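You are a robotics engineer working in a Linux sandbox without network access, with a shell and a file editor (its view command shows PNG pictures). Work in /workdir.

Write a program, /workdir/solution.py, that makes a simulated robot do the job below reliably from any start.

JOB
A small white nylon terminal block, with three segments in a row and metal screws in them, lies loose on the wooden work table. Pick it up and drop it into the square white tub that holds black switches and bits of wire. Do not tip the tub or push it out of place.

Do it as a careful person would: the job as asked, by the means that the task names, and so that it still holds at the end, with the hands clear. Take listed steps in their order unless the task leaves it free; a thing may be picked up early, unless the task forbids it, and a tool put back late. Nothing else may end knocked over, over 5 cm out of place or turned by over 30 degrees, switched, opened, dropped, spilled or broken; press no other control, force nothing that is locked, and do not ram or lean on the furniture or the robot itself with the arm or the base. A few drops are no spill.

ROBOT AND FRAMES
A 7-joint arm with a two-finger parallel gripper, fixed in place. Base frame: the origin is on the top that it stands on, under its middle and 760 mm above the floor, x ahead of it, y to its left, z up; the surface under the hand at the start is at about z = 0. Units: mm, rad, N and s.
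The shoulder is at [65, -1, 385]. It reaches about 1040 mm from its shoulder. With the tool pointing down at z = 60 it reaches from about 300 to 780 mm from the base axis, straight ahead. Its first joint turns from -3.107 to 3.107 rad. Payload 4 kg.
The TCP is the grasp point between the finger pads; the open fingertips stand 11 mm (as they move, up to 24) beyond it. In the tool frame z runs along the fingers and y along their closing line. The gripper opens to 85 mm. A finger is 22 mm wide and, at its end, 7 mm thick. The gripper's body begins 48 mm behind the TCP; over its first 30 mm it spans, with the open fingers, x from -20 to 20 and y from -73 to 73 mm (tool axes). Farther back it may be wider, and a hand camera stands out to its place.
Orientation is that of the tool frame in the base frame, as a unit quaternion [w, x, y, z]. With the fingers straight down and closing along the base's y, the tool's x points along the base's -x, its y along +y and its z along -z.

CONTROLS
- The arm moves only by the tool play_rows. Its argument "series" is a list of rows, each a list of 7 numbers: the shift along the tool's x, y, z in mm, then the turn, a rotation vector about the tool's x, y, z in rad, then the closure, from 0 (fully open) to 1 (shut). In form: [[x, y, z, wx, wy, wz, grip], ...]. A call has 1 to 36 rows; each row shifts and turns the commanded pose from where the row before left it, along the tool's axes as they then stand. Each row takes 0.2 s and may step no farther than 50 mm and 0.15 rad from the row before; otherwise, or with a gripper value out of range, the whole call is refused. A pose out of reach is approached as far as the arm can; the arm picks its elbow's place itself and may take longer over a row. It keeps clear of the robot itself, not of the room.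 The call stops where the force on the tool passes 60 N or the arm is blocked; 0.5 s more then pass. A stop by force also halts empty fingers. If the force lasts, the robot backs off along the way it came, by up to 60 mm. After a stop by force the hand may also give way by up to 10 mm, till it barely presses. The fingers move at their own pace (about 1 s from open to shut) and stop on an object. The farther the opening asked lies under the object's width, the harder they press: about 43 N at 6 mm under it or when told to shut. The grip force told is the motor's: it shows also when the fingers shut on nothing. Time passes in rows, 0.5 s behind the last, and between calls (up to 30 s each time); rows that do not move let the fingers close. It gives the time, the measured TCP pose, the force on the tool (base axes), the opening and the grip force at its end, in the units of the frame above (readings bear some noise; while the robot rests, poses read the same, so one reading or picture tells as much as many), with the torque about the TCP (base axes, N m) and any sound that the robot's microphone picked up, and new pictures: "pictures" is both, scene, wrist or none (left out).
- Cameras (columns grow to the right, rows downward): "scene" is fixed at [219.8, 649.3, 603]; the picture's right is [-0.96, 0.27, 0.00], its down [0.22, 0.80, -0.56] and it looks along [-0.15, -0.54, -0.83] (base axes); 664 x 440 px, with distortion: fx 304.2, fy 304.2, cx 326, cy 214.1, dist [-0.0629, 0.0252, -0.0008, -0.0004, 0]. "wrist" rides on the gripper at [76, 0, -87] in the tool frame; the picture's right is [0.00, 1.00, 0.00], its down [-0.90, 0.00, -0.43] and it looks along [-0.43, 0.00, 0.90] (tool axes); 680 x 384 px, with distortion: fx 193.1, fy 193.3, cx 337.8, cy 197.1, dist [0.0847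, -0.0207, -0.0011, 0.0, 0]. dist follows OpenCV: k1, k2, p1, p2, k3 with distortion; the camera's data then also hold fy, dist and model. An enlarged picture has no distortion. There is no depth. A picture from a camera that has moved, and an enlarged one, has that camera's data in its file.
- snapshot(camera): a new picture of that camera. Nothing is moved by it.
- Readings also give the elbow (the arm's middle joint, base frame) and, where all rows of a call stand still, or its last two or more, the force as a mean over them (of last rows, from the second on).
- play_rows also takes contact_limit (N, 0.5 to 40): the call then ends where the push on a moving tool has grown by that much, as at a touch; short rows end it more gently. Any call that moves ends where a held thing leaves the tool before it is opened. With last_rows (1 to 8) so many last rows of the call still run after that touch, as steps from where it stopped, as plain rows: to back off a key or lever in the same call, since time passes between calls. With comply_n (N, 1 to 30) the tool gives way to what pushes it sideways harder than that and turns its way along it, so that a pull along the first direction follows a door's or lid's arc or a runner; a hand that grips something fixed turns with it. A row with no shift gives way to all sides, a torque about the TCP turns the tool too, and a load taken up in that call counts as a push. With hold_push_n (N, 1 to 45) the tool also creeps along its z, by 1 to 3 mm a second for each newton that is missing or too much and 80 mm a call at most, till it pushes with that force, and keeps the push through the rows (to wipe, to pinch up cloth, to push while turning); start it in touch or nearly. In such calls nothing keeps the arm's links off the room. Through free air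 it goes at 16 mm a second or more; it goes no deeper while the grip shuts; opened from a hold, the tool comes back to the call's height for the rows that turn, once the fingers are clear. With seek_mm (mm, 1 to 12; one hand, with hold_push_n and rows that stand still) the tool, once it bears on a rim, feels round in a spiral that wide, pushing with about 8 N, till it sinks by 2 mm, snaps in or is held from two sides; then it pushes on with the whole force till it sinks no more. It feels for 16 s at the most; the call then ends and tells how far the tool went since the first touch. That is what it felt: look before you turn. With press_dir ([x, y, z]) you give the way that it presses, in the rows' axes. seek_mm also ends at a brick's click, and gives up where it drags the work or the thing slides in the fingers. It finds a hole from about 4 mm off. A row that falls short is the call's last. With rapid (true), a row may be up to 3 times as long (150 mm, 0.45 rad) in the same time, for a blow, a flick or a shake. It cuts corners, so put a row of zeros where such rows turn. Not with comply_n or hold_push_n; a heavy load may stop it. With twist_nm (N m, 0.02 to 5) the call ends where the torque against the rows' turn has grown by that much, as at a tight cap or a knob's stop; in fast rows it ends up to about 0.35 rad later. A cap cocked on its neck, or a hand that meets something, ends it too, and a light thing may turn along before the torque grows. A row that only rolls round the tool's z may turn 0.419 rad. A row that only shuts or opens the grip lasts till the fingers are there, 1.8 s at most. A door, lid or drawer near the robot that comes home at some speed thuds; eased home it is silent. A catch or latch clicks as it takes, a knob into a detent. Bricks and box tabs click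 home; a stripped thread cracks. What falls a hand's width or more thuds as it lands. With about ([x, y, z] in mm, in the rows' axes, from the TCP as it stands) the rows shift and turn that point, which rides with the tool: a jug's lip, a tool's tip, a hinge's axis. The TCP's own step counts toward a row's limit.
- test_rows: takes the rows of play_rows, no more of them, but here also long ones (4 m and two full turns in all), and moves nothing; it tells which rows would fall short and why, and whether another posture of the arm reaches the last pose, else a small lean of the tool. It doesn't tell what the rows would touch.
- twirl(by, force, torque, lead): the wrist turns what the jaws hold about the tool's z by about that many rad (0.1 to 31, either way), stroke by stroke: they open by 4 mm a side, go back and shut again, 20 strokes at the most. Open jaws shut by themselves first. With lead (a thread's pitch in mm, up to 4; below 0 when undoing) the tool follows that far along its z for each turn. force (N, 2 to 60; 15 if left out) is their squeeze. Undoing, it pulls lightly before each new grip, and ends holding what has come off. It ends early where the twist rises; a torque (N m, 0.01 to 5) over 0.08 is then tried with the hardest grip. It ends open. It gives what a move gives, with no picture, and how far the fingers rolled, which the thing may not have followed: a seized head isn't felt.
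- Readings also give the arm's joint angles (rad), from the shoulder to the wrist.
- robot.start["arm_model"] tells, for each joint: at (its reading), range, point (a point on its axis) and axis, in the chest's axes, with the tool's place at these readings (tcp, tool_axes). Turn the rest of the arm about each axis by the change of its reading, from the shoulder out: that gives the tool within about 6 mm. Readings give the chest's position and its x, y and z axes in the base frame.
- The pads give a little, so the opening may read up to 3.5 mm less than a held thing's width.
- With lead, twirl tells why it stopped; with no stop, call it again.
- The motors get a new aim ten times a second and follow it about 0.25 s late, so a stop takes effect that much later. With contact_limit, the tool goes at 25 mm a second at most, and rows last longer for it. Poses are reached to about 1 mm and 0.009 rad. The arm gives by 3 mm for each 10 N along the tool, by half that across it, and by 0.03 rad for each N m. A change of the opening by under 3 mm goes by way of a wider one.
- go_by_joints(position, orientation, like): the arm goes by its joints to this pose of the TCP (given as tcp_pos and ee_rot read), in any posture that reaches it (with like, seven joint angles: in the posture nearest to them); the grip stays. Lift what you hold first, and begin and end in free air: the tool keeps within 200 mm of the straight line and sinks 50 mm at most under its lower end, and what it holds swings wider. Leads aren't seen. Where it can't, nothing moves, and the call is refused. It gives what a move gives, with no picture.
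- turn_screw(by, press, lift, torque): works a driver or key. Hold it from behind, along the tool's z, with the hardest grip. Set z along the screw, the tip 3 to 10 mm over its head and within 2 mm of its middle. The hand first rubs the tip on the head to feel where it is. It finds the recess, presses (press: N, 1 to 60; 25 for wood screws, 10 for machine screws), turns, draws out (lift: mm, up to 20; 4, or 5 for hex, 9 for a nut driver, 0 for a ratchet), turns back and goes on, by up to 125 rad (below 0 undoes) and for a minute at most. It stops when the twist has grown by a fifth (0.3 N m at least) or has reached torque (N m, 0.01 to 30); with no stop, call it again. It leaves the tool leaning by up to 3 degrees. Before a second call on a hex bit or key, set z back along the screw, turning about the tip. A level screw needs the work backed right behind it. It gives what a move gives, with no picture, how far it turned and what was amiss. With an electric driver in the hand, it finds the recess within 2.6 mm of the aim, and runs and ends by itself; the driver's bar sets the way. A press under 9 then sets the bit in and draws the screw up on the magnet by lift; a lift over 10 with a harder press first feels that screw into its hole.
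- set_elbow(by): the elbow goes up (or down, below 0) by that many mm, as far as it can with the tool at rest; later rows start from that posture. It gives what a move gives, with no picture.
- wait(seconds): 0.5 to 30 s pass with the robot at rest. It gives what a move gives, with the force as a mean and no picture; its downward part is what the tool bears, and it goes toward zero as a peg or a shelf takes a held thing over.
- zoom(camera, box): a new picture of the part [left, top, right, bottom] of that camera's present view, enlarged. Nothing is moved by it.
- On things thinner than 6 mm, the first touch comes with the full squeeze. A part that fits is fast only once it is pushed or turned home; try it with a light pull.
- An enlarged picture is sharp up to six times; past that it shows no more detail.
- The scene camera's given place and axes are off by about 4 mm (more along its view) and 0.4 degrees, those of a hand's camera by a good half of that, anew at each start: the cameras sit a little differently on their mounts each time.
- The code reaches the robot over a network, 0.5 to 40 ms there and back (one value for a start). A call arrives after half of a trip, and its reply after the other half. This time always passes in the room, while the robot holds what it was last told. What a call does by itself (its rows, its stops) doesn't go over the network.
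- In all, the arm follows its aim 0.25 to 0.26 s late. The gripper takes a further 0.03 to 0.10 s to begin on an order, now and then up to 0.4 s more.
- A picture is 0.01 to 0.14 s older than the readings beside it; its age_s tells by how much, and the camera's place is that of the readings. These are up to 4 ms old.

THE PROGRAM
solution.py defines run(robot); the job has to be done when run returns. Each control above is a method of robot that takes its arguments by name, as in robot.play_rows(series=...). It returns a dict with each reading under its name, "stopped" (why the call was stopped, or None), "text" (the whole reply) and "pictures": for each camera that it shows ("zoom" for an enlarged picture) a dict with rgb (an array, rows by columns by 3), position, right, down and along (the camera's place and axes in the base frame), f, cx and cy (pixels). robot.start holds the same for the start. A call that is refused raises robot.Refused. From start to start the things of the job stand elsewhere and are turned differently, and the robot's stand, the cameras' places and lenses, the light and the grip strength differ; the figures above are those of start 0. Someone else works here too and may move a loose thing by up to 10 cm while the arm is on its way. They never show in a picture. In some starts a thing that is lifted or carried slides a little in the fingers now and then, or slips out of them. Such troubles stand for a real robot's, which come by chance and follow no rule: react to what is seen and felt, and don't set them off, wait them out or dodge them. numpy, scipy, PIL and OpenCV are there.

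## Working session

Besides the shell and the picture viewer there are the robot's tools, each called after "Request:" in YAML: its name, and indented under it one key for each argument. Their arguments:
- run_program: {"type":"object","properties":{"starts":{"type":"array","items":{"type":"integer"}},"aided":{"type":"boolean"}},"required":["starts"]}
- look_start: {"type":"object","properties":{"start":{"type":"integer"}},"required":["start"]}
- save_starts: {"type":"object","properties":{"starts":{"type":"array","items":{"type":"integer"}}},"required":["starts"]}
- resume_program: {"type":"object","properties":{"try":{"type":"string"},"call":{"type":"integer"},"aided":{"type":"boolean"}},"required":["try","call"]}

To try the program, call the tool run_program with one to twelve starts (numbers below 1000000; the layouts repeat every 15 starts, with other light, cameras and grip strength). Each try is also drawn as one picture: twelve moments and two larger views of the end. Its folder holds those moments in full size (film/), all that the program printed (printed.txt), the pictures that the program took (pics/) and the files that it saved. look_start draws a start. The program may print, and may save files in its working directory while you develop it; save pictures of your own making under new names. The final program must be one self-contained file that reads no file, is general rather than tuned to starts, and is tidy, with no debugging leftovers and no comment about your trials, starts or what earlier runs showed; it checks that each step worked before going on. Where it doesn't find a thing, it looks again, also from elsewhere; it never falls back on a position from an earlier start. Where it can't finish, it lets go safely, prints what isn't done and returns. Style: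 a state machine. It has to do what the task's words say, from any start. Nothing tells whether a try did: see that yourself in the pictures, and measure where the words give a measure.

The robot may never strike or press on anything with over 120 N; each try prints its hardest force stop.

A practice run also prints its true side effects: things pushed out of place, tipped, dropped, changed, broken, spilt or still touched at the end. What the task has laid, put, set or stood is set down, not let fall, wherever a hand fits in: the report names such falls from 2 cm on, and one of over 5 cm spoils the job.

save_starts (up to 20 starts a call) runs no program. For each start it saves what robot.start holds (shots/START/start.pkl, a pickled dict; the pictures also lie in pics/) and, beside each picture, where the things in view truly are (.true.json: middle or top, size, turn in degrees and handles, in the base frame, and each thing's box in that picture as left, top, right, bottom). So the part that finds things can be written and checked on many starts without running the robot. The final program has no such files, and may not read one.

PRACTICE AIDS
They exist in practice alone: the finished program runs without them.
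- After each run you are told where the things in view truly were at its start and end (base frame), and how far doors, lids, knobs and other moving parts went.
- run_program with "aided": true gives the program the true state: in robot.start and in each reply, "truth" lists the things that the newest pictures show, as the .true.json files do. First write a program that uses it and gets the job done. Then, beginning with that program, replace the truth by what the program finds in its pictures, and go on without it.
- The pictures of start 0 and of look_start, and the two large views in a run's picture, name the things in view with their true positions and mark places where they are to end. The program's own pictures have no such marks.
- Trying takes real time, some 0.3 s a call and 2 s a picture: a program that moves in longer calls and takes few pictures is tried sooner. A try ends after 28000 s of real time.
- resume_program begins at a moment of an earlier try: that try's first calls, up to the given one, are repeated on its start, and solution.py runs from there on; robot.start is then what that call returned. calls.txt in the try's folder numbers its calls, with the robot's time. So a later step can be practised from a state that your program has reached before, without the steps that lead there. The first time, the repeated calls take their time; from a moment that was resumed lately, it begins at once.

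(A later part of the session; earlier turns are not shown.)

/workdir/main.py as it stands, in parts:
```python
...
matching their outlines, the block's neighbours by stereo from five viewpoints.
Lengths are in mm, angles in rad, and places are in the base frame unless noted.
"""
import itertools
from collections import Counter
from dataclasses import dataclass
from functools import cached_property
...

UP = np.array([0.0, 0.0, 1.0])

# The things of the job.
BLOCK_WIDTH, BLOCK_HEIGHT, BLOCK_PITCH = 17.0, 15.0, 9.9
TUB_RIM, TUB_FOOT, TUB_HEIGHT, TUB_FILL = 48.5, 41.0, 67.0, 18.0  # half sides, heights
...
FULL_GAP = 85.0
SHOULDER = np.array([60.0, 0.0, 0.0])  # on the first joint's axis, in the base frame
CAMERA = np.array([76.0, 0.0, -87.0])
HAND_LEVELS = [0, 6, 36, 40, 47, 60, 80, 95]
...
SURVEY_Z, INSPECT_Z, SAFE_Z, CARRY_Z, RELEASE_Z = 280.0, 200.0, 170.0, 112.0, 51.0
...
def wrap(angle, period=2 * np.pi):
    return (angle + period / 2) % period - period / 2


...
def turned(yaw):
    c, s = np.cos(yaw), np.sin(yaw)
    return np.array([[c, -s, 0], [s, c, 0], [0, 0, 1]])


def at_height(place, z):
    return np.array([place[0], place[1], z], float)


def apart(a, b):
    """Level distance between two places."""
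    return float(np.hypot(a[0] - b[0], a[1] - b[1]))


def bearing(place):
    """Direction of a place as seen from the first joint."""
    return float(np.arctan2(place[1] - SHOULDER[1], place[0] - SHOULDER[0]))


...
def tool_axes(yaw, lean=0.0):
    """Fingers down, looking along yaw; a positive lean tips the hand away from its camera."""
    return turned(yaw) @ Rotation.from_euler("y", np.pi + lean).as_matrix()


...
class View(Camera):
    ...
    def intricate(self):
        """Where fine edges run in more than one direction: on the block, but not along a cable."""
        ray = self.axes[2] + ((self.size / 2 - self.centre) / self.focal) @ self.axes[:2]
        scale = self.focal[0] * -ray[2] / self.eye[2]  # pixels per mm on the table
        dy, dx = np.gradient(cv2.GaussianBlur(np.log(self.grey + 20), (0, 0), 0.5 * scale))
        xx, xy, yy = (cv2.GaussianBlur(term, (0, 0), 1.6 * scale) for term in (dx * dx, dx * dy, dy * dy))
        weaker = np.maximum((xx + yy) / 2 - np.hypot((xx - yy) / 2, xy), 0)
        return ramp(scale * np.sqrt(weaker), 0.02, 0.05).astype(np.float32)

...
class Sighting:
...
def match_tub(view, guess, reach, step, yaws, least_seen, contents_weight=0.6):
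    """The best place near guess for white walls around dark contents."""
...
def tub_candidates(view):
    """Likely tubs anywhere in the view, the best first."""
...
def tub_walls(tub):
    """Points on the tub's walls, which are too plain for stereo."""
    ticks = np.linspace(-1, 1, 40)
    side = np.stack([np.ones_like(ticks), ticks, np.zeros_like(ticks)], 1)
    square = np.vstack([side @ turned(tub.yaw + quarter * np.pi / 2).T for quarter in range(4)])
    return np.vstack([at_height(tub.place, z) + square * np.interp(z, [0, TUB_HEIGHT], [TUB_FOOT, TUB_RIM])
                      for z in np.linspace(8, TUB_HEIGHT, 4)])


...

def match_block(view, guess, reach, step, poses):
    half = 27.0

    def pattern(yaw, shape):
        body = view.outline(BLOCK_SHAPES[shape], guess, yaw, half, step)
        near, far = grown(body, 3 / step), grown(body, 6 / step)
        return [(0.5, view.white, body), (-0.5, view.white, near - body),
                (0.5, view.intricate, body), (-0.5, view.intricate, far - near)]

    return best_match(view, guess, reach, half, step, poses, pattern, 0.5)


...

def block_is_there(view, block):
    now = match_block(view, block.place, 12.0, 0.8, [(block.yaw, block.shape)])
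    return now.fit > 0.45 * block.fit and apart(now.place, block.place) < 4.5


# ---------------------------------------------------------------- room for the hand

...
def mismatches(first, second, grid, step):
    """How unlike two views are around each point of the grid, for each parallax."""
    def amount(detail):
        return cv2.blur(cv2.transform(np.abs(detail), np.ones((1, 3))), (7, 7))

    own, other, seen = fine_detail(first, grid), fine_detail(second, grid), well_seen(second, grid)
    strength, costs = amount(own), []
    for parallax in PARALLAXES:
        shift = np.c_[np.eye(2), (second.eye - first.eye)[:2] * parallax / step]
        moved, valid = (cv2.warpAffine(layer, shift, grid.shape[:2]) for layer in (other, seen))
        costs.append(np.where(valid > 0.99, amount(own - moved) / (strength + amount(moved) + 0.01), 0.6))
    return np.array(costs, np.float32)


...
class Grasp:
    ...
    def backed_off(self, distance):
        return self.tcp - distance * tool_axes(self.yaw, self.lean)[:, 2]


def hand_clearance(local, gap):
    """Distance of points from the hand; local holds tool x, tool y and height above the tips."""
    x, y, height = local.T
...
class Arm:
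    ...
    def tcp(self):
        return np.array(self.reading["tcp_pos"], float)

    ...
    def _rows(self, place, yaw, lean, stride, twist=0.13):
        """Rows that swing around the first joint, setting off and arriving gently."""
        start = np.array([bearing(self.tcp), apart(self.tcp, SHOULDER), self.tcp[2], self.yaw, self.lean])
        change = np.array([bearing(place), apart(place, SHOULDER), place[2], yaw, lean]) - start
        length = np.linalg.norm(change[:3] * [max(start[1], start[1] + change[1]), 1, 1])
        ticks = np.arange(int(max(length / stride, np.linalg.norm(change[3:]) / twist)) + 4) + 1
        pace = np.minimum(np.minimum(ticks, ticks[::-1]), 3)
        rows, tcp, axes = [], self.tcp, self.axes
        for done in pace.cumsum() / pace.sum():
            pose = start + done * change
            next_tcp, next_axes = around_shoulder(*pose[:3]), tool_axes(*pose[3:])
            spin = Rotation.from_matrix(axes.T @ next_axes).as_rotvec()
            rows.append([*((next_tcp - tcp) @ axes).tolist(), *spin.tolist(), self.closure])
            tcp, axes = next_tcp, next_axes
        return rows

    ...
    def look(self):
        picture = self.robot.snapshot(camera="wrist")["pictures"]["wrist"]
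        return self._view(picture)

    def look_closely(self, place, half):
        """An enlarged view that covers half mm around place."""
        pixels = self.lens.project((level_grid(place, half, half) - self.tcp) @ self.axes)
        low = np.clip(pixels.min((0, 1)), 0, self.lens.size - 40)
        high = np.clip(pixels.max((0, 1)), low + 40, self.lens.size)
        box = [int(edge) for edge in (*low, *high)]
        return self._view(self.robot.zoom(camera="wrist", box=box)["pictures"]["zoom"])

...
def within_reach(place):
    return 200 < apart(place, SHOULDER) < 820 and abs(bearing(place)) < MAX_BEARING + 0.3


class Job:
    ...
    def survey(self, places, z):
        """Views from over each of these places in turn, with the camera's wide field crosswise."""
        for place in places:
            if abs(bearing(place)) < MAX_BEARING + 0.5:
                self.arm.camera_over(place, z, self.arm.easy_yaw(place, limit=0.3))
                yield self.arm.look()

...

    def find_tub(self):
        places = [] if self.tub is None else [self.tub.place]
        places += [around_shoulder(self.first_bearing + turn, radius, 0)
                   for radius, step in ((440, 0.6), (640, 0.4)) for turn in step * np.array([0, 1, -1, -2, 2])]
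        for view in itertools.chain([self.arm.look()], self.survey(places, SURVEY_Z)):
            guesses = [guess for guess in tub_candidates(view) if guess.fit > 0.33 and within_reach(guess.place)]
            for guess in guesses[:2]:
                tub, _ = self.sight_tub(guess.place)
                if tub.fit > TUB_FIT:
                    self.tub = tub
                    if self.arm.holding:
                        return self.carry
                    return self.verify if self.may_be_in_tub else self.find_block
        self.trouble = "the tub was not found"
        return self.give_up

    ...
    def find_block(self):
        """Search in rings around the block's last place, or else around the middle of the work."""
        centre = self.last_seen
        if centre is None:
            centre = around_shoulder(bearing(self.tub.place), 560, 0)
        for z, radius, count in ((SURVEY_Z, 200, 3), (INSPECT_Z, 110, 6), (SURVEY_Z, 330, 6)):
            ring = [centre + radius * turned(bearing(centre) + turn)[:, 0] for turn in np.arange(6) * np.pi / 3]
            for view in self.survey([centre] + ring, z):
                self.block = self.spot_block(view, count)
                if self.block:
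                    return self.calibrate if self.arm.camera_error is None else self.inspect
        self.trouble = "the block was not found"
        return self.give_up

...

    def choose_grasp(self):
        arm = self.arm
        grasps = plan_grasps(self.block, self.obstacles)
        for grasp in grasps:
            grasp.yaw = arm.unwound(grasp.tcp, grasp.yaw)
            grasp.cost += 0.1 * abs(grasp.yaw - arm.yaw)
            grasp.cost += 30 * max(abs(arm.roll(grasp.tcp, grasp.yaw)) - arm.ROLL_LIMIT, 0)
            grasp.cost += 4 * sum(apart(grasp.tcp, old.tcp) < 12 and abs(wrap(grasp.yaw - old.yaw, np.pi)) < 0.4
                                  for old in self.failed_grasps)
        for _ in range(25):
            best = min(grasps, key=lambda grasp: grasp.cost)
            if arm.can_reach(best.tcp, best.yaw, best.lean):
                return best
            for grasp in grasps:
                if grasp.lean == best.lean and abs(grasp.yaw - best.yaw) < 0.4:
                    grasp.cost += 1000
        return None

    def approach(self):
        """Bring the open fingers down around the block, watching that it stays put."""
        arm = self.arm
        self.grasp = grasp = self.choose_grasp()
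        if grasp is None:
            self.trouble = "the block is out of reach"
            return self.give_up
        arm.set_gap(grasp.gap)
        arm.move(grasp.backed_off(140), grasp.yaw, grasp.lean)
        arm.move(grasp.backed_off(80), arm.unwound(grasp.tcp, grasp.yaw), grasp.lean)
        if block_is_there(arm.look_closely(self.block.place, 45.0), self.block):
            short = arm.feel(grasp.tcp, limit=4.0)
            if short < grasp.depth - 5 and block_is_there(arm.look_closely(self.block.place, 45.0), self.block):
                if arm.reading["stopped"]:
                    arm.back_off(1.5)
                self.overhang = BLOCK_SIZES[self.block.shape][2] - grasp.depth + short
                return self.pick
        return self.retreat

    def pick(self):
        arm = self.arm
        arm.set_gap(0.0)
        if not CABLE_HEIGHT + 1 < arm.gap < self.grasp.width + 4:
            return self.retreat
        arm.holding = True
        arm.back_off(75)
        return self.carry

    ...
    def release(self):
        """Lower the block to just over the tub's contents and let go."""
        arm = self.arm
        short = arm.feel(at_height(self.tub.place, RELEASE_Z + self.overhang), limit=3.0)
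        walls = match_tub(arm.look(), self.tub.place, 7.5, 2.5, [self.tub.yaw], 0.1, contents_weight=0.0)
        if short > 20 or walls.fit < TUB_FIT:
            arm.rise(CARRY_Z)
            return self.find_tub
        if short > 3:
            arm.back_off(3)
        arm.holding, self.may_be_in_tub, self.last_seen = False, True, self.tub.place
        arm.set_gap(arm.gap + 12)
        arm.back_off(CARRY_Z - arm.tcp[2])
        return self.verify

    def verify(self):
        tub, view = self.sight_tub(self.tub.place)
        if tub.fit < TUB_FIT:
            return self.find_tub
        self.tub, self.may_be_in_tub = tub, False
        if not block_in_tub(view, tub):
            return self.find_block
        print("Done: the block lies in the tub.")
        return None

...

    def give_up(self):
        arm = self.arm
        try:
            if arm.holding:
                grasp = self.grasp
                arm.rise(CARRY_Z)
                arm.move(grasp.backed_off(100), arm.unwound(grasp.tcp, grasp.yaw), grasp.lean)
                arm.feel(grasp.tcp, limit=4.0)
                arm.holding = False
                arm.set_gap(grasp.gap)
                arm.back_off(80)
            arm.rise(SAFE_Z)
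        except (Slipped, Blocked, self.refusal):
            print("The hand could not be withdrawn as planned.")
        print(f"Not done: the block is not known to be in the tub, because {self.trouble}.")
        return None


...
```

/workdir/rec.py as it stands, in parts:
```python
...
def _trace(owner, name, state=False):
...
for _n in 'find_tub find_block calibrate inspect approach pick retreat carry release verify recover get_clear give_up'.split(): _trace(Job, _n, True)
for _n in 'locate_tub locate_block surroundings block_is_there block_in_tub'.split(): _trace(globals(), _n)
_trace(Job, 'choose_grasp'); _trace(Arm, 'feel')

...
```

```bash
cd /workdir; python3 - <<'E'
s=open('main.py').read()
def rep(a,b):
    global s
    assert s.count(a)==1,(a,s.count(a)); s=s.replace(a,b)
rep('''Lengths are in mm, angles in rad, and places are in the base frame unless noted.
''','''Lengths are in mm, angles in rad, and places are in the base frame unless noted.

States: find_tub, find_block, calibrate, inspect, approach, pick, carry, release, verify.
After a failed check, retreat, recover or get_clear lead back to a search, or give_up ends it.
''')
rep('''SHOULDER = np.array([60.0, 0.0, 0.0])  # on the first joint's axis, in the base frame
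''','')
rep('''UP = np.array([0.0, 0.0, 1.0])
''','''UP = np.array([0.0, 0.0, 1.0])
SHOULDER = np.array([60.0, 0.0, 0.0])  # on the first joint's axis
''')
rep('''        xx, xy, yy = (cv2.GaussianBlur(term, (0, 0), 1.6 * scale) for term in (dx * dx, dx * dy, dy * dy))
''','''        xx, xy, yy = (cv2.GaussianBlur(term, (0, 0), 1.6 * scale)
                      for term in (dx * dx, dx * dy, dy * dy))
''')
rep('''    return np.vstack([at_height(tub.place, z) + square * np.interp(z, [0, TUB_HEIGHT], [TUB_FOOT, TUB_RIM])
                      for z in np.linspace(8, TUB_HEIGHT, 4)])
''','''    levels = np.linspace(8, TUB_HEIGHT, 4)
    half_sides = np.interp(levels, [0, TUB_HEIGHT], [TUB_FOOT, TUB_RIM])
    return np.vstack([at_height(tub.place, z) + half * square for z, half in zip(levels, half_sides)])
''')
rep('''        costs.append(np.where(valid > 0.99, amount(own - moved) / (strength + amount(moved) + 0.01), 0.6))
''','''        cost = amount(own - moved) / (strength + amount(moved) + 0.01)
        costs.append(np.where(valid > 0.99, cost, 0.6))
''')
rep('''        start = np.array([bearing(self.tcp), apart(self.tcp, SHOULDER), self.tcp[2], self.yaw, self.lean])
        change = np.array([bearing(place), apart(place, SHOULDER), place[2], yaw, lean]) - start
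''','''        start, end = (np.array([bearing(point), apart(point, SHOULDER), point[2], *angles])
                      for point, *angles in ((self.tcp, self.yaw, self.lean), (place, yaw, lean)))
        change = end - start
''')
rep("max(start[1], start[1] + change[1])","max(start[1], end[1])")
rep('''                   for radius, step in ((440, 0.6), (640, 0.4)) for turn in step * np.array([0, 1, -1, -2, 2])]
''','''                   for radius, step in ((440, 0.6), (640, 0.4))
                   for turn in step * np.array([0, 1, -1, -2, 2])]
''')
rep('''            guesses = [guess for guess in tub_candidates(view) if guess.fit > 0.33 and within_reach(guess.place)]
''','''            guesses = [guess for guess in tub_candidates(view)
                       if guess.fit > 0.33 and within_reach(guess.place)]
''')
rep('''        for z, radius, count in ((SURVEY_Z, 200, 3), (INSPECT_Z, 110, 6), (SURVEY_Z, 330, 6)):
            ring = [centre + radius * turned(bearing(centre) + turn)[:, 0] for turn in np.arange(6) * np.pi / 3]
            for view in self.survey([centre] + ring, z):
''','''        ring = np.array([turned(bearing(centre) + sixth * np.pi / 3)[:, 0] for sixth in range(6)])
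        for z, radius, count in ((SURVEY_Z, 200, 3), (INSPECT_Z, 110, 6), (SURVEY_Z, 330, 6)):
            for view in self.survey([centre, *(centre + radius * ring)], z):
''')
rep('''            grasp.cost += 4 * sum(apart(grasp.tcp, old.tcp) < 12 and abs(wrap(grasp.yaw - old.yaw, np.pi)) < 0.4
                                  for old in self.failed_grasps)
''','''            grasp.cost += 4 * sum(grasp.is_like(old) for old in self.failed_grasps)
''')
rep('''        return self.tcp - distance * tool_axes(self.yaw, self.lean)[:, 2]
''','''        return self.tcp - distance * tool_axes(self.yaw, self.lean)[:, 2]

    def is_like(self, other):
        return apart(self.tcp, other.tcp) < 12 and abs(wrap(self.yaw - other.yaw, np.pi)) < 0.4
''')
rep('''def block_is_there(view, block):
    now = match_block(view, block.place, 12.0, 0.8, [(block.yaw, block.shape)])
    return now.fit > 0.45 * block.fit and apart(now.place, block.place) < 4.5


''','')
rep('''    def approach(self):
''','''    def block_is_there(self):
        block = self.block
        view = self.arm.look_closely(block.place, 45.0)
        now = match_block(view, block.place, 12.0, 0.8, [(block.yaw, block.shape)])
        return now.fit > 0.45 * block.fit and apart(now.place, block.place) < 4.5

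    def approach(self):
''')
rep("        if block_is_there(arm.look_closely(self.block.place, 45.0), self.block):","        if self.block_is_there():")
rep("and block_is_there(arm.look_closely(self.block.place, 45.0), self.block):","and self.block_is_there():")
rep('''        walls = match_tub(arm.look(), self.tub.place, 7.5, 2.5, [self.tub.yaw], 0.1, contents_weight=0.0)
''','''        walls = match_tub(arm.look(), self.tub.place, 7.5, 2.5, [self.tub.yaw],
                          least_seen=0.1, contents_weight=0.0)
''')
rep('''def match_block(view, guess, reach, step, poses):
''','''def match_block(view, guess, reach, step, poses):
    """The best place near guess for a white, intricate body on plainer ground."""
''')
rep('''    def pick(self):
''','''    def pick(self):
        """Shut the fingers, check by their opening that they hold the block, and lift it."""
''')
rep('''    def verify(self):
''','''    def verify(self):
        """With the hand clear, see that the block lies in the tub."""
''')
rep('''    def give_up(self):
''','''    def give_up(self):
        """Set a held block back down, withdraw and say what is not done."""
''')
rep('''    def find_tub(self):
''','''    def find_tub(self):
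        """Search from here, then from over the tub's last place, then all over the table."""
''')
rep('''    def choose_grasp(self):
''','''    def choose_grasp(self):
        """The cheapest grasp that the arm can reach, or None."""
''')
open('main.py','w').write(s)
r=open('rec.py').read().replace("surroundings block_is_there block_in_tub","surroundings block_in_tub").replace("_trace(Job, 'choose_grasp');","_trace(Job, 'choose_grasp'); _trace(Job, 'block_is_there');"); open('rec.py','w').write(r)
E
awk 'length>104{print FILENAME": "FNR": "length}' main.py; cp main.py solution.py; python3 -c "import solution"; md5sum solution.py
```

```text
a27ae200576228d082e9e65c01f1b3c9  solution.py
```

Request:
run_program:
  starts: [105,106,107,108,109,110,111,112]
  aided: false

```text
start 105: the program ran to its end; ended at 74 s after 40 calls; force stops 0; side effects: none; picture: runs/018_start105/film.png
truly, at the start (base frame, mm): three-way nylon terminal strip middle [266.0, 595.0, 8.0], turned 69.0 degrees; white parts tub middle [209.0, 357.0, 34.0], turned -128.0 degrees; thick grey cable middle [345.0, 374.0, 7.0]; thin black wire middle [220.0, 361.0, 17.0]; thin red-brown wire middle [216.0, 326.0, 12.0]; cream plug middle [229.0, 265.0, 7.0], turned -106.0 degrees; screw connector middle [241.0, 338.0, 5.0], turned -124.0 degrees; thick white cable middle [312.0, 390.0, 5.0]; neon indicator lamp middle [220.0, 325.0, 6.0], turned 92.0 degrees; rocker switch middle [205.0, 321.0, 9.0], turned -149.0 degrees; cream plug cover middle [232.0, 231.0, 9.0], turned -133.0 degrees; white flush socket middle [202.0, 235.0, 12.0], turned -107.0 degrees; frosted box lid middle [409.0, 239.0, 6.0], turned -140.0 degrees; plug contact middle [230.0, 373.0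, 4.0], turned -39.0 degrees; lever switch middle [203.0, 382.0, 9.0], turned 65.0 degrees; ochre wire middle [188.0, 359.0, 11.0]
truly, at the end (base frame, mm): three-way nylon terminal strip middle [214.0, 355.0, 27.0], turned 67.0 degrees; white parts tub middle [209.0, 357.0, 34.0], turned -128.0 degrees; thin black wire middle [220.0, 361.0, 17.0]; thin red-brown wire middle [216.0, 326.0, 12.0]; white three-way adapter middle [123.0, 298.0, 17.0], turned -117.0 degrees; ochre wire middle [188.0, 359.0, 11.0]; rocker switch middle [205.0, 321.0, 9.0], turned -149.0 degrees; push switch middle [180.0, 347.0, 10.0], turned -103.0 degrees; thin tan wire middle [181.0, 380.0, 15.0]; clear lamp flex middle [158.0, 276.0, 15.0]; insulating disc middle [193.0, 383.0, 13.0], turned -129.0 degrees; grey spade connector middle [174.0, 363.0, 9.0], turned 160.0 degrees; neon indicator lamp middle [220.0, 325.0, 6.0], turned 92.0 degrees; yellow wire middle [184.0, 359.0, 7.0]; lever switch middle [203.0, 382.0, 9.0], turned 65.0 degrees; black three-way adapter middle [97.0, 328.0, 18.0], turned -123.0 degrees
Done: the block lies in the tub.

start 106: the program ran to its end; ended at 79 s after 40 calls; force stops 0; side effects: none; picture: runs/018_start106/film.png
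truly, at the start (base frame, mm): three-way nylon terminal strip middle [321.0, 581.0, 8.0], turned -67.0 degrees; white parts tub middle [209.0, 357.0, 34.0], turned -128.0 degrees; black three-way adapter middle [97.0, 328.0, 18.0], turned -123.0 degrees; dimmer slider middle [-35.0, 248.0, 34.0], slid to 18.4 (shut 0.0, open 40.0); black extension lead middle [68.0, 319.0, 3.0]; black flat plug middle [119.0, 352.0, 7.0], turned -145.0 degrees; white three-way adapter middle [123.0, 298.0, 17.0], turned -117.0 degrees; push switch middle [180.0, 347.0, 10.0], turned -103.0 degrees; foot dimmer middle [-37.0, 222.0, 15.0], turned -176.0 degrees; grey cord sleeve middle [108.0, 259.0, 5.0], turned -134.0 degrees; clear lamp flex middle [158.0, 276.0, 15.0]; lever switch middle [203.0, 382.0, 9.0], turned 65.0 degrees; braided sleeving middle [135.0, 265.0, 6.0]; medium black terminal block middle [126.0, 256.0, 7.0], turned -133.0 degrees; thin black wire middle [220.0, 361.0, 17.0]; white lamp holder middle [98.0, 211.0, 19.0], turned 39.0 degrees
truly, at the end (base frame, mm): three-way nylon terminal strip middle [212.0, 357.0, 28.0], turned -65.0 degrees; white parts tub middle [209.0, 357.0, 34.0], turned -128.0 degrees; thin black wire middle [220.0, 361.0, 17.0]; insulating disc middle [192.0, 383.0, 13.0], turned -129.0 degrees; thin tan wire middle [181.0, 380.0, 15.0]; lever switch middle [203.0, 382.0, 9.0], turned 65.0 degrees; thin red-brown wire middle [216.0, 326.0, 12.0]; ochre wire middle [187.0, 359.0, 11.0]; grey spade connector middle [209.0, 399.0, 7.0], turned 59.0 degrees; plug contact middle [230.0, 373.0, 4.0], turned -39.0 degrees; plug contact middle [236.0, 384.0, 4.0], turned -35.0 degrees; grey spade connector middle [235.0, 354.0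, 4.0], turned -115.0 degrees; plug contact middle [252.0, 356.0, 5.0], turned -126.0 degrees; push switch middle [180.0, 347.0, 10.0], turned -103.0 degrees; grey spade connector middle [227.0, 344.0, 4.0], turned 168.0 degrees; rocker switch middle [205.0, 321.0, 9.0], turned -149.0 degrees
truly, parts that move: dimmer slider slides from 0 (shut) to 40 (open) mm: 18.4 at the start, 18.4 to 18.4 on the way, 18.4 at the end; terminals drawer slides from 0 (shut) to 125 (open) mm: 0 at the start, 0 to 0 on the way, 0 at the end; fuses drawer slides from 0 (shut) to 125 (open) mm: -0 at the start, -0 to -0 on the way, -0 at the end
Done: the block lies in the tub.

start 107: the program ran to its end; ended at 80 s after 42 calls; force stops 0; side effects: none; picture: runs/018_start107/film.png
truly, at the start (base frame, mm): three-way nylon terminal strip middle [373.0, 526.0, 8.0], turned 151.0 degrees; white parts tub middle [174.0, 392.0, 34.0], turned -128.0 degrees; blackened bulb middle [508.0, 221.0, 88.0], turned -135.0 degrees; plug-in night light middle [421.0, 139.0, 12.0], turned 48.0 degrees; black charger middle [450.0, 178.0, 8.0], turned 40.0 degrees; red insulating tape middle [382.0, 92.0, 10.0], turned -135.0 degrees; brown batten lamp holder middle [508.0, 221.0, 33.0], turned -135.0 degrees; frosted box lid middle [373.0, 275.0, 6.0], turned -140.0 degrees; green sorting tub middle [300.0, 28.0, 25.0], turned -135.0 degrees; teal screwdriver middle [174.0, 128.0, 11.0], turned -134.0 degrees; cream plug cover middle [197.0, 267.0, 9.0], turned -133.0 degrees; cream plug middle [193.0, 300.0, 7.0], turned -106.0 degrees; white flush socket middle [166.0, 271.0, 12.0], turned -107.0 degrees; black cord grip middle [175.0, 295.0, 4.0], turned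 -107.0 degrees; thick grey cable middle [310.0, 409.0, 7.0]; white flex offcut middle [130.0, 260.0, 3.0]
truly, at the end (base frame, mm): three-way nylon terminal strip middle [173.0, 393.0, 36.0], turned 152.0 degrees; white parts tub middle [174.0, 392.0, 34.0], turned -128.0 degrees; thin black wire middle [185.0, 396.0, 17.0]; thin red-brown wire middle [181.0, 361.0, 12.0]; insulating disc middle [157.0, 419.0, 13.0], turned -129.0 degrees; ochre wire middle [152.0, 395.0, 11.0]; rocker switch middle [170.0, 356.0, 9.0], turned -149.0 degrees; thin tan wire middle [146.0, 415.0, 15.0]; lever switch middle [168.0, 417.0, 9.0], turned 65.0 degrees; screw connector middle [205.0, 373.0, 5.0], turned -124.0 degrees; neon indicator lamp middle [184.0, 360.0, 6.0], turned 92.0 degrees; grey spade connector middle [191.0, 379.0, 4.0], turned 168.0 degrees; grey spade connector middle [200.0, 389.0, 4.0], turned -115.0 degrees; plug contact middle [217.0, 391.0, 5.0], turned -126.0 degrees; push switch middle [145.0, 382.0, 10.0], turned -103.0 degrees; plug contact middle [178.0, 392.0, 4.0], turned -165.0 degrees
truly, parts that move: contacts drawer slides from 0 (shut) to 125 (open) mm: 0 at the start, 0 to 0 on the way, 0 at the end; glands drawer slides from 0 (shut) to 125 (open) mm: 0 at the start, 0 to 0 on the way, 0 at the end
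Done: the block lies in the tub.

start 108: the program ran to its end; ended at 72 s after 40 calls; force stops 0; side effects: none; picture: runs/018_start108/film.png
truly, at the start (base frame, mm): three-way nylon terminal strip middle [276.0, 607.0, 8.0], turned -67.0 degrees; white parts tub middle [174.0, 392.0, 34.0], turned -128.0 degrees; thick grey cable middle [310.0, 409.0, 7.0]; thick white cable middle [277.0, 426.0, 5.0]; thin black wire middle [185.0, 396.0, 17.0]; grey spade connector middle [200.0, 389.0, 4.0], turned -115.0 degrees; plug contact middle [195.0, 408.0, 4.0], turned -39.0 degrees; screw connector middle [205.0, 373.0, 5.0], turned -124.0 degrees; lever switch middle [168.0, 417.0, 9.0], turned 65.0 degrees; thin red-brown wire middle [181.0, 361.0, 12.0]; grey spade connector middle [174.0, 434.0, 7.0], turned 59.0 degrees; stripped white cable end middle [216.0, 532.0, 3.0], turned 147.0 degrees; plug contact middle [178.0, 392.0, 4.0], turned -165.0 degrees; insulating disc middle [157.0, 419.0, 13.0], turned -129.0 degrees; neon indicator lamp middle [185.0, 360.0, 6.0], turned 92.0 degrees; blackened bulb middle [508.0, 221.0, 88.0], turned -135.0 degrees
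truly, at the end (base frame, mm): three-way nylon terminal strip middle [176.0, 393.0, 28.0], turned -72.0 degrees; white parts tub middle [174.0, 392.0, 34.0], turned -128.0 degrees; white three-way adapter middle [88.0, 333.0, 17.0], turned -117.0 degrees; thin black wire middle [185.0, 396.0, 17.0]; thin tan wire middle [146.0, 415.0, 15.0]; ochre wire middle [152.0, 395.0, 11.0]; push switch middle [145.0, 382.0, 10.0], turned -103.0 degrees; insulating disc middle [157.0, 419.0, 13.0], turned -130.0 degrees; black three-way adapter middle [62.0, 363.0, 18.0], turned -123.0 degrees; thin red-brown wire middle [181.0, 361.0, 12.0]; grey spade connector middle [138.0, 398.0, 9.0], turned 119.0 degrees; rocker switch middle [170.0, 356.0, 9.0], turned -149.0 degrees; clear lamp flex middle [122.0, 311.0, 15.0]; yellow wire middle [149.0, 394.0, 7.0]; lever switch middle [168.0, 417.0, 9.0], turned 65.0 degrees; grey spade connector middle [125.0, 380.0, 4.0], turned -38.0 degrees
truly, parts that move: terminals drawer slides from 0 (shut) to 125 (open) mm: 0 at the start, 0 to 0 on the way, 0 at the end
Done: the block lies in the tub.

start 109: the program ran to its end; ended at 73 s after 40 calls; force stops 0; side effects: none; picture: runs/018_start109/film.png
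truly, at the start (base frame, mm): three-way nylon terminal strip middle [361.0, 516.0, 8.0], turned -171.0 degrees; white parts tub middle [174.0, 392.0, 34.0], turned -128.0 degrees; thin black wire middle [185.0, 396.0, 17.0]; thick grey cable middle [310.0, 409.0, 7.0]; thick white cable middle [277.0, 426.0, 5.0]; screw connector middle [205.0, 373.0, 5.0], turned -124.0 degrees; neon indicator lamp middle [184.0, 360.0, 6.0], turned 92.0 degrees; rocker switch middle [170.0, 356.0, 9.0], turned -149.0 degrees; cream plug middle [193.0, 300.0, 7.0], turned -106.0 degrees; lever switch middle [168.0, 417.0, 9.0], turned 65.0 degrees; insulating disc middle [157.0, 419.0, 13.0], turned -129.0 degrees; ochre wire middle [152.0, 395.0, 11.0]; thin tan wire middle [146.0, 415.0, 15.0]; push switch middle [145.0, 382.0, 10.0], turned -103.0 degrees; blackened bulb middle [508.0, 221.0, 88.0], turned -135.0 degrees; yellow wire middle [149.0, 394.0, 7.0]
truly, at the end (base frame, mm): three-way nylon terminal strip middle [175.0, 389.0, 27.0], turned -170.0 degrees; white parts tub middle [174.0, 392.0, 34.0], turned -128.0 degrees; thin black wire middle [185.0, 396.0, 17.0]; white three-way adapter middle [88.0, 333.0, 17.0], turned -117.0 degrees; thin tan wire middle [146.0, 415.0, 15.0]; ochre wire middle [152.0, 395.0, 11.0]; insulating disc middle [157.0, 419.0, 13.0], turned -129.0 degrees; push switch middle [145.0, 382.0, 10.0], turned -103.0 degrees; black three-way adapter middle [62.0, 363.0, 18.0], turned -123.0 degrees; thin red-brown wire middle [181.0, 361.0, 12.0]; grey spade connector middle [138.0, 398.0, 9.0], turned 136.0 degrees; yellow wire middle [149.0, 394.0, 7.0]; rocker switch middle [170.0, 356.0, 9.0], turned -149.0 degrees; clear lamp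 flex middle [122.0, 311.0, 15.0]; lever switch middle [168.0, 417.0, 9.0], turned 65.0 degrees; grey spade connector middle [124.0, 380.0, 4.0], turned -38.0 degrees
Done: the block lies in the tub.

start 110: the program ran to its end; ended at 72 s after 40 calls; force stops 0; side effects: none; picture: runs/018_start110/film.png
truly, at the start (base frame, mm): three-way nylon terminal strip middle [257.0, 562.0, 8.0], turned -27.0 degrees; white parts tub middle [174.0, 392.0, 34.0], turned -128.0 degrees; thin black wire middle [185.0, 396.0, 17.0]; insulating disc middle [157.0, 419.0, 13.0], turned -129.0 degrees; lever switch middle [168.0, 417.0, 9.0], turned 65.0 degrees; thin tan wire middle [146.0, 415.0, 15.0]; plug contact middle [195.0, 408.0, 4.0], turned -39.0 degrees; thick white cable middle [277.0, 426.0, 5.0]; ochre wire middle [152.0, 395.0, 11.0]; grey spade connector middle [200.0, 389.0, 4.0], turned -115.0 degrees; yellow wire middle [147.0, 419.0, 5.0]; screw connector middle [205.0, 373.0, 5.0], turned -124.0 degrees; yellow wire middle [149.0, 394.0, 7.0]; push switch middle [145.0, 382.0, 10.0], turned -103.0 degrees; thick grey cable middle [310.0, 409.0, 7.0]; rocker switch middle [170.0, 356.0, 9.0], turned -149.0 degrees
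truly, at the end (base frame, mm): three-way nylon terminal strip middle [181.0, 392.0, 26.0], turned -29.0 degrees; white parts tub middle [174.0, 392.0, 34.0], turned -128.0 degrees; thin tan wire middle [146.0, 415.0, 15.0]; thin black wire middle [185.0, 396.0, 17.0]; insulating disc middle [157.0, 419.0, 13.0], turned -129.0 degrees; ochre wire middle [152.0, 395.0, 11.0]; push switch middle [145.0, 382.0, 10.0], turned -103.0 degrees; grey spade connector middle [138.0, 398.0, 9.0], turned 139.0 degrees; lever switch middle [168.0, 417.0, 9.0], turned 65.0 degrees; yellow wire middle [149.0, 394.0, 6.0]; thin red-brown wire middle [181.0, 361.0, 12.0]; white three-way adapter middle [88.0, 333.0, 17.0], turned -117.0 degrees; yellow wire middle [147.0, 419.0, 5.0]; black three-way adapter middle [62.0, 363.0, 18.0], turned -123.0 degrees; grey spade connector middle [174.0, 434.0, 7.0], turned 59.0 degrees; rocker switch middle [170.0, 356.0, 9.0], turned -149.0 degrees
Done: the block lies in the tub.

start 111: the program ran to its end; ended at 79 s after 42 calls; force stops 0; side effects: none; picture: runs/018_start111/film.png
truly, at the start (base frame, mm): three-way nylon terminal strip middle [397.0, 533.0, 8.0], turned -176.0 degrees; white parts tub middle [174.0, 392.0, 34.0], turned -128.0 degrees; thick grey cable middle [310.0, 409.0, 7.0]; stripped white cable end middle [373.0, 421.0, 3.0], turned 177.0 degrees; stripped grey cable end middle [400.0, 439.0, 4.0], turned 177.0 degrees; thick white cable middle [277.0, 426.0, 5.0]; stripped grey cable end middle [294.0, 518.0, 4.0], turned 119.0 degrees; thin black wire middle [185.0, 396.0, 17.0]; blackened bulb middle [508.0, 221.0, 88.0], turned -135.0 degrees; grey spade connector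 middle [200.0, 389.0, 4.0], turned -115.0 degrees; screw connector middle [205.0, 373.0, 5.0], turned -124.0 degrees; plug contact middle [195.0, 408.0, 4.0], turned -39.0 degrees; frosted box lid middle [373.0, 275.0, 6.0], turned -140.0 degrees; thin red-brown wire middle [181.0, 361.0, 12.0]; lever switch middle [168.0, 417.0, 9.0], turned 65.0 degrees; plug contact middle [178.0, 392.0, 4.0], turned -165.0 degrees
truly, at the end (base frame, mm): three-way nylon terminal strip middle [178.0, 389.0, 26.0], turned -179.0 degrees; white parts tub middle [174.0, 392.0, 34.0], turned -128.0 degrees; thin tan wire middle [146.0, 415.0, 15.0]; thin black wire middle [185.0, 396.0, 17.0]; insulating disc middle [157.0, 419.0, 13.0], turned -129.0 degrees; white three-way adapter middle [88.0, 333.0, 17.0], turned -117.0 degrees; ochre wire middle [152.0, 395.0, 11.0]; push switch middle [145.0, 382.0, 10.0], turned -103.0 degrees; black three-way adapter middle [62.0, 363.0, 18.0], turned -123.0 degrees; grey spade connector middle [138.0, 398.0, 9.0], turned 148.0 degrees; thin red-brown wire middle [181.0, 361.0, 12.0]; yellow wire middle [149.0, 394.0, 7.0]; lever switch middle [168.0, 417.0, 9.0], turned 65.0 degrees; rocker switch middle [170.0, 356.0, 9.0], turned -149.0 degrees; yellow wire middle [147.0, 419.0, 5.0]; grey spade connector middle [124.0, 380.0, 4.0], turned -38.0 degrees
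truly, parts that move: terminals drawer slides from 0 (shut) to 125 (open) mm: 0 at the start, 0 to 0 on the way, 0 at the end; contacts drawer slides from 0 (shut) to 125 (open) mm: 0 at the start, 0 to 0 on the way, 0 at the end; fuses drawer slides from 0 (shut) to 125 (open) mm: -0 at the start, -0 to -0 on the way, -0 at the end
Done: the block lies in the tub.

start 112: the program ran to its end; ended at 74 s after 40 calls; force stops 0; side effects: none; picture: runs/018_start112/film.png
truly, at the start (base frame, mm): three-way nylon terminal strip middle [630.0, 168.0, 8.0], turned 99.0 degrees; white parts tub middle [400.0, 154.0, 34.0], turned -173.0 degrees; blackened bulb middle [515.0, -203.0, 88.0], turned 180.0 degrees; brown batten lamp holder middle [515.0, -203.0, 33.0], turned 180.0 degrees; frosted box lid middle [458.0, -70.0, 6.0], turned 175.0 degrees; black charger middle [444.0, -193.0, 8.0], turned -5.0 degrees; plug-in night light middle [396.0, -200.0, 12.0], turned 3.0 degrees; thick grey cable middle [509.0, 70.0, 7.0]; red insulating tape middle [335.0, -205.0, 10.0], turned 180.0 degrees; thick white cable middle [497.0, 105.0, 5.0]; cream plug middle [349.0, 75.0, 7.0], turned -151.0 degrees; cream plug cover middle [328.0, 49.0, 9.0], turned -178.0 degrees; teal screwdriver middle [214.0, -33.0, 11.0], turned -179.0 degrees; stripped grey cable end middle [574.0, 158.0, 4.0], turned 74.0 degrees; thin black wire middle [411.0, 149.0, 17.0]; black cord grip middle [333.0, 85.0, 4.0], turned -152.0 degrees
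truly, at the end (base frame, mm): three-way nylon terminal strip middle [404.0, 143.0, 24.0], turned 88.0 degrees; white parts tub middle [400.0, 154.0, 34.0], turned -173.0 degrees; thin black wire middle [411.0, 150.0, 17.0]; thin red-brown wire middle [384.0, 127.0, 12.0]; rocker switch middle [372.0, 131.0, 9.0], turned 166.0 degrees; neon indicator lamp middle [385.0, 124.0, 6.0], turned 47.0 degrees; insulating disc middle [407.0, 186.0, 13.0], turned -171.0 degrees; screw connector middle [409.0, 118.0, 5.0], turned -169.0 degrees; thin tan wire middle [397.0, 191.0, 14.0]; push switch middle [373.0, 168.0, 10.0], turned -148.0 degrees; grey spade connector middle [417.0, 134.0, 4.0], turned -160.0 degrees; ochre wire middle [384.0, 172.0, 9.0]; plug contact middle [430.0, 123.0, 5.0], turned -172.0 degrees; lever switch middle [413.0, 179.0, 9.0], turned 20.0 degrees; plug contact middle [403.0, 151.0, 4.0], turned 150.0 degrees; plug contact middle [427.0, 150.0, 4.0], turned -84.0 degrees
truly, parts that move: terminals drawer slides from 0 (shut) to 125 (open) mm: 0 at the start, 0 to 0 on the way, 0 at the end; fuses drawer slides from 0 (shut) to 125 (open) mm: -0 at the start, -0 to -0 on the way, -0 at the end
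Done: the block lies in the tub.
```

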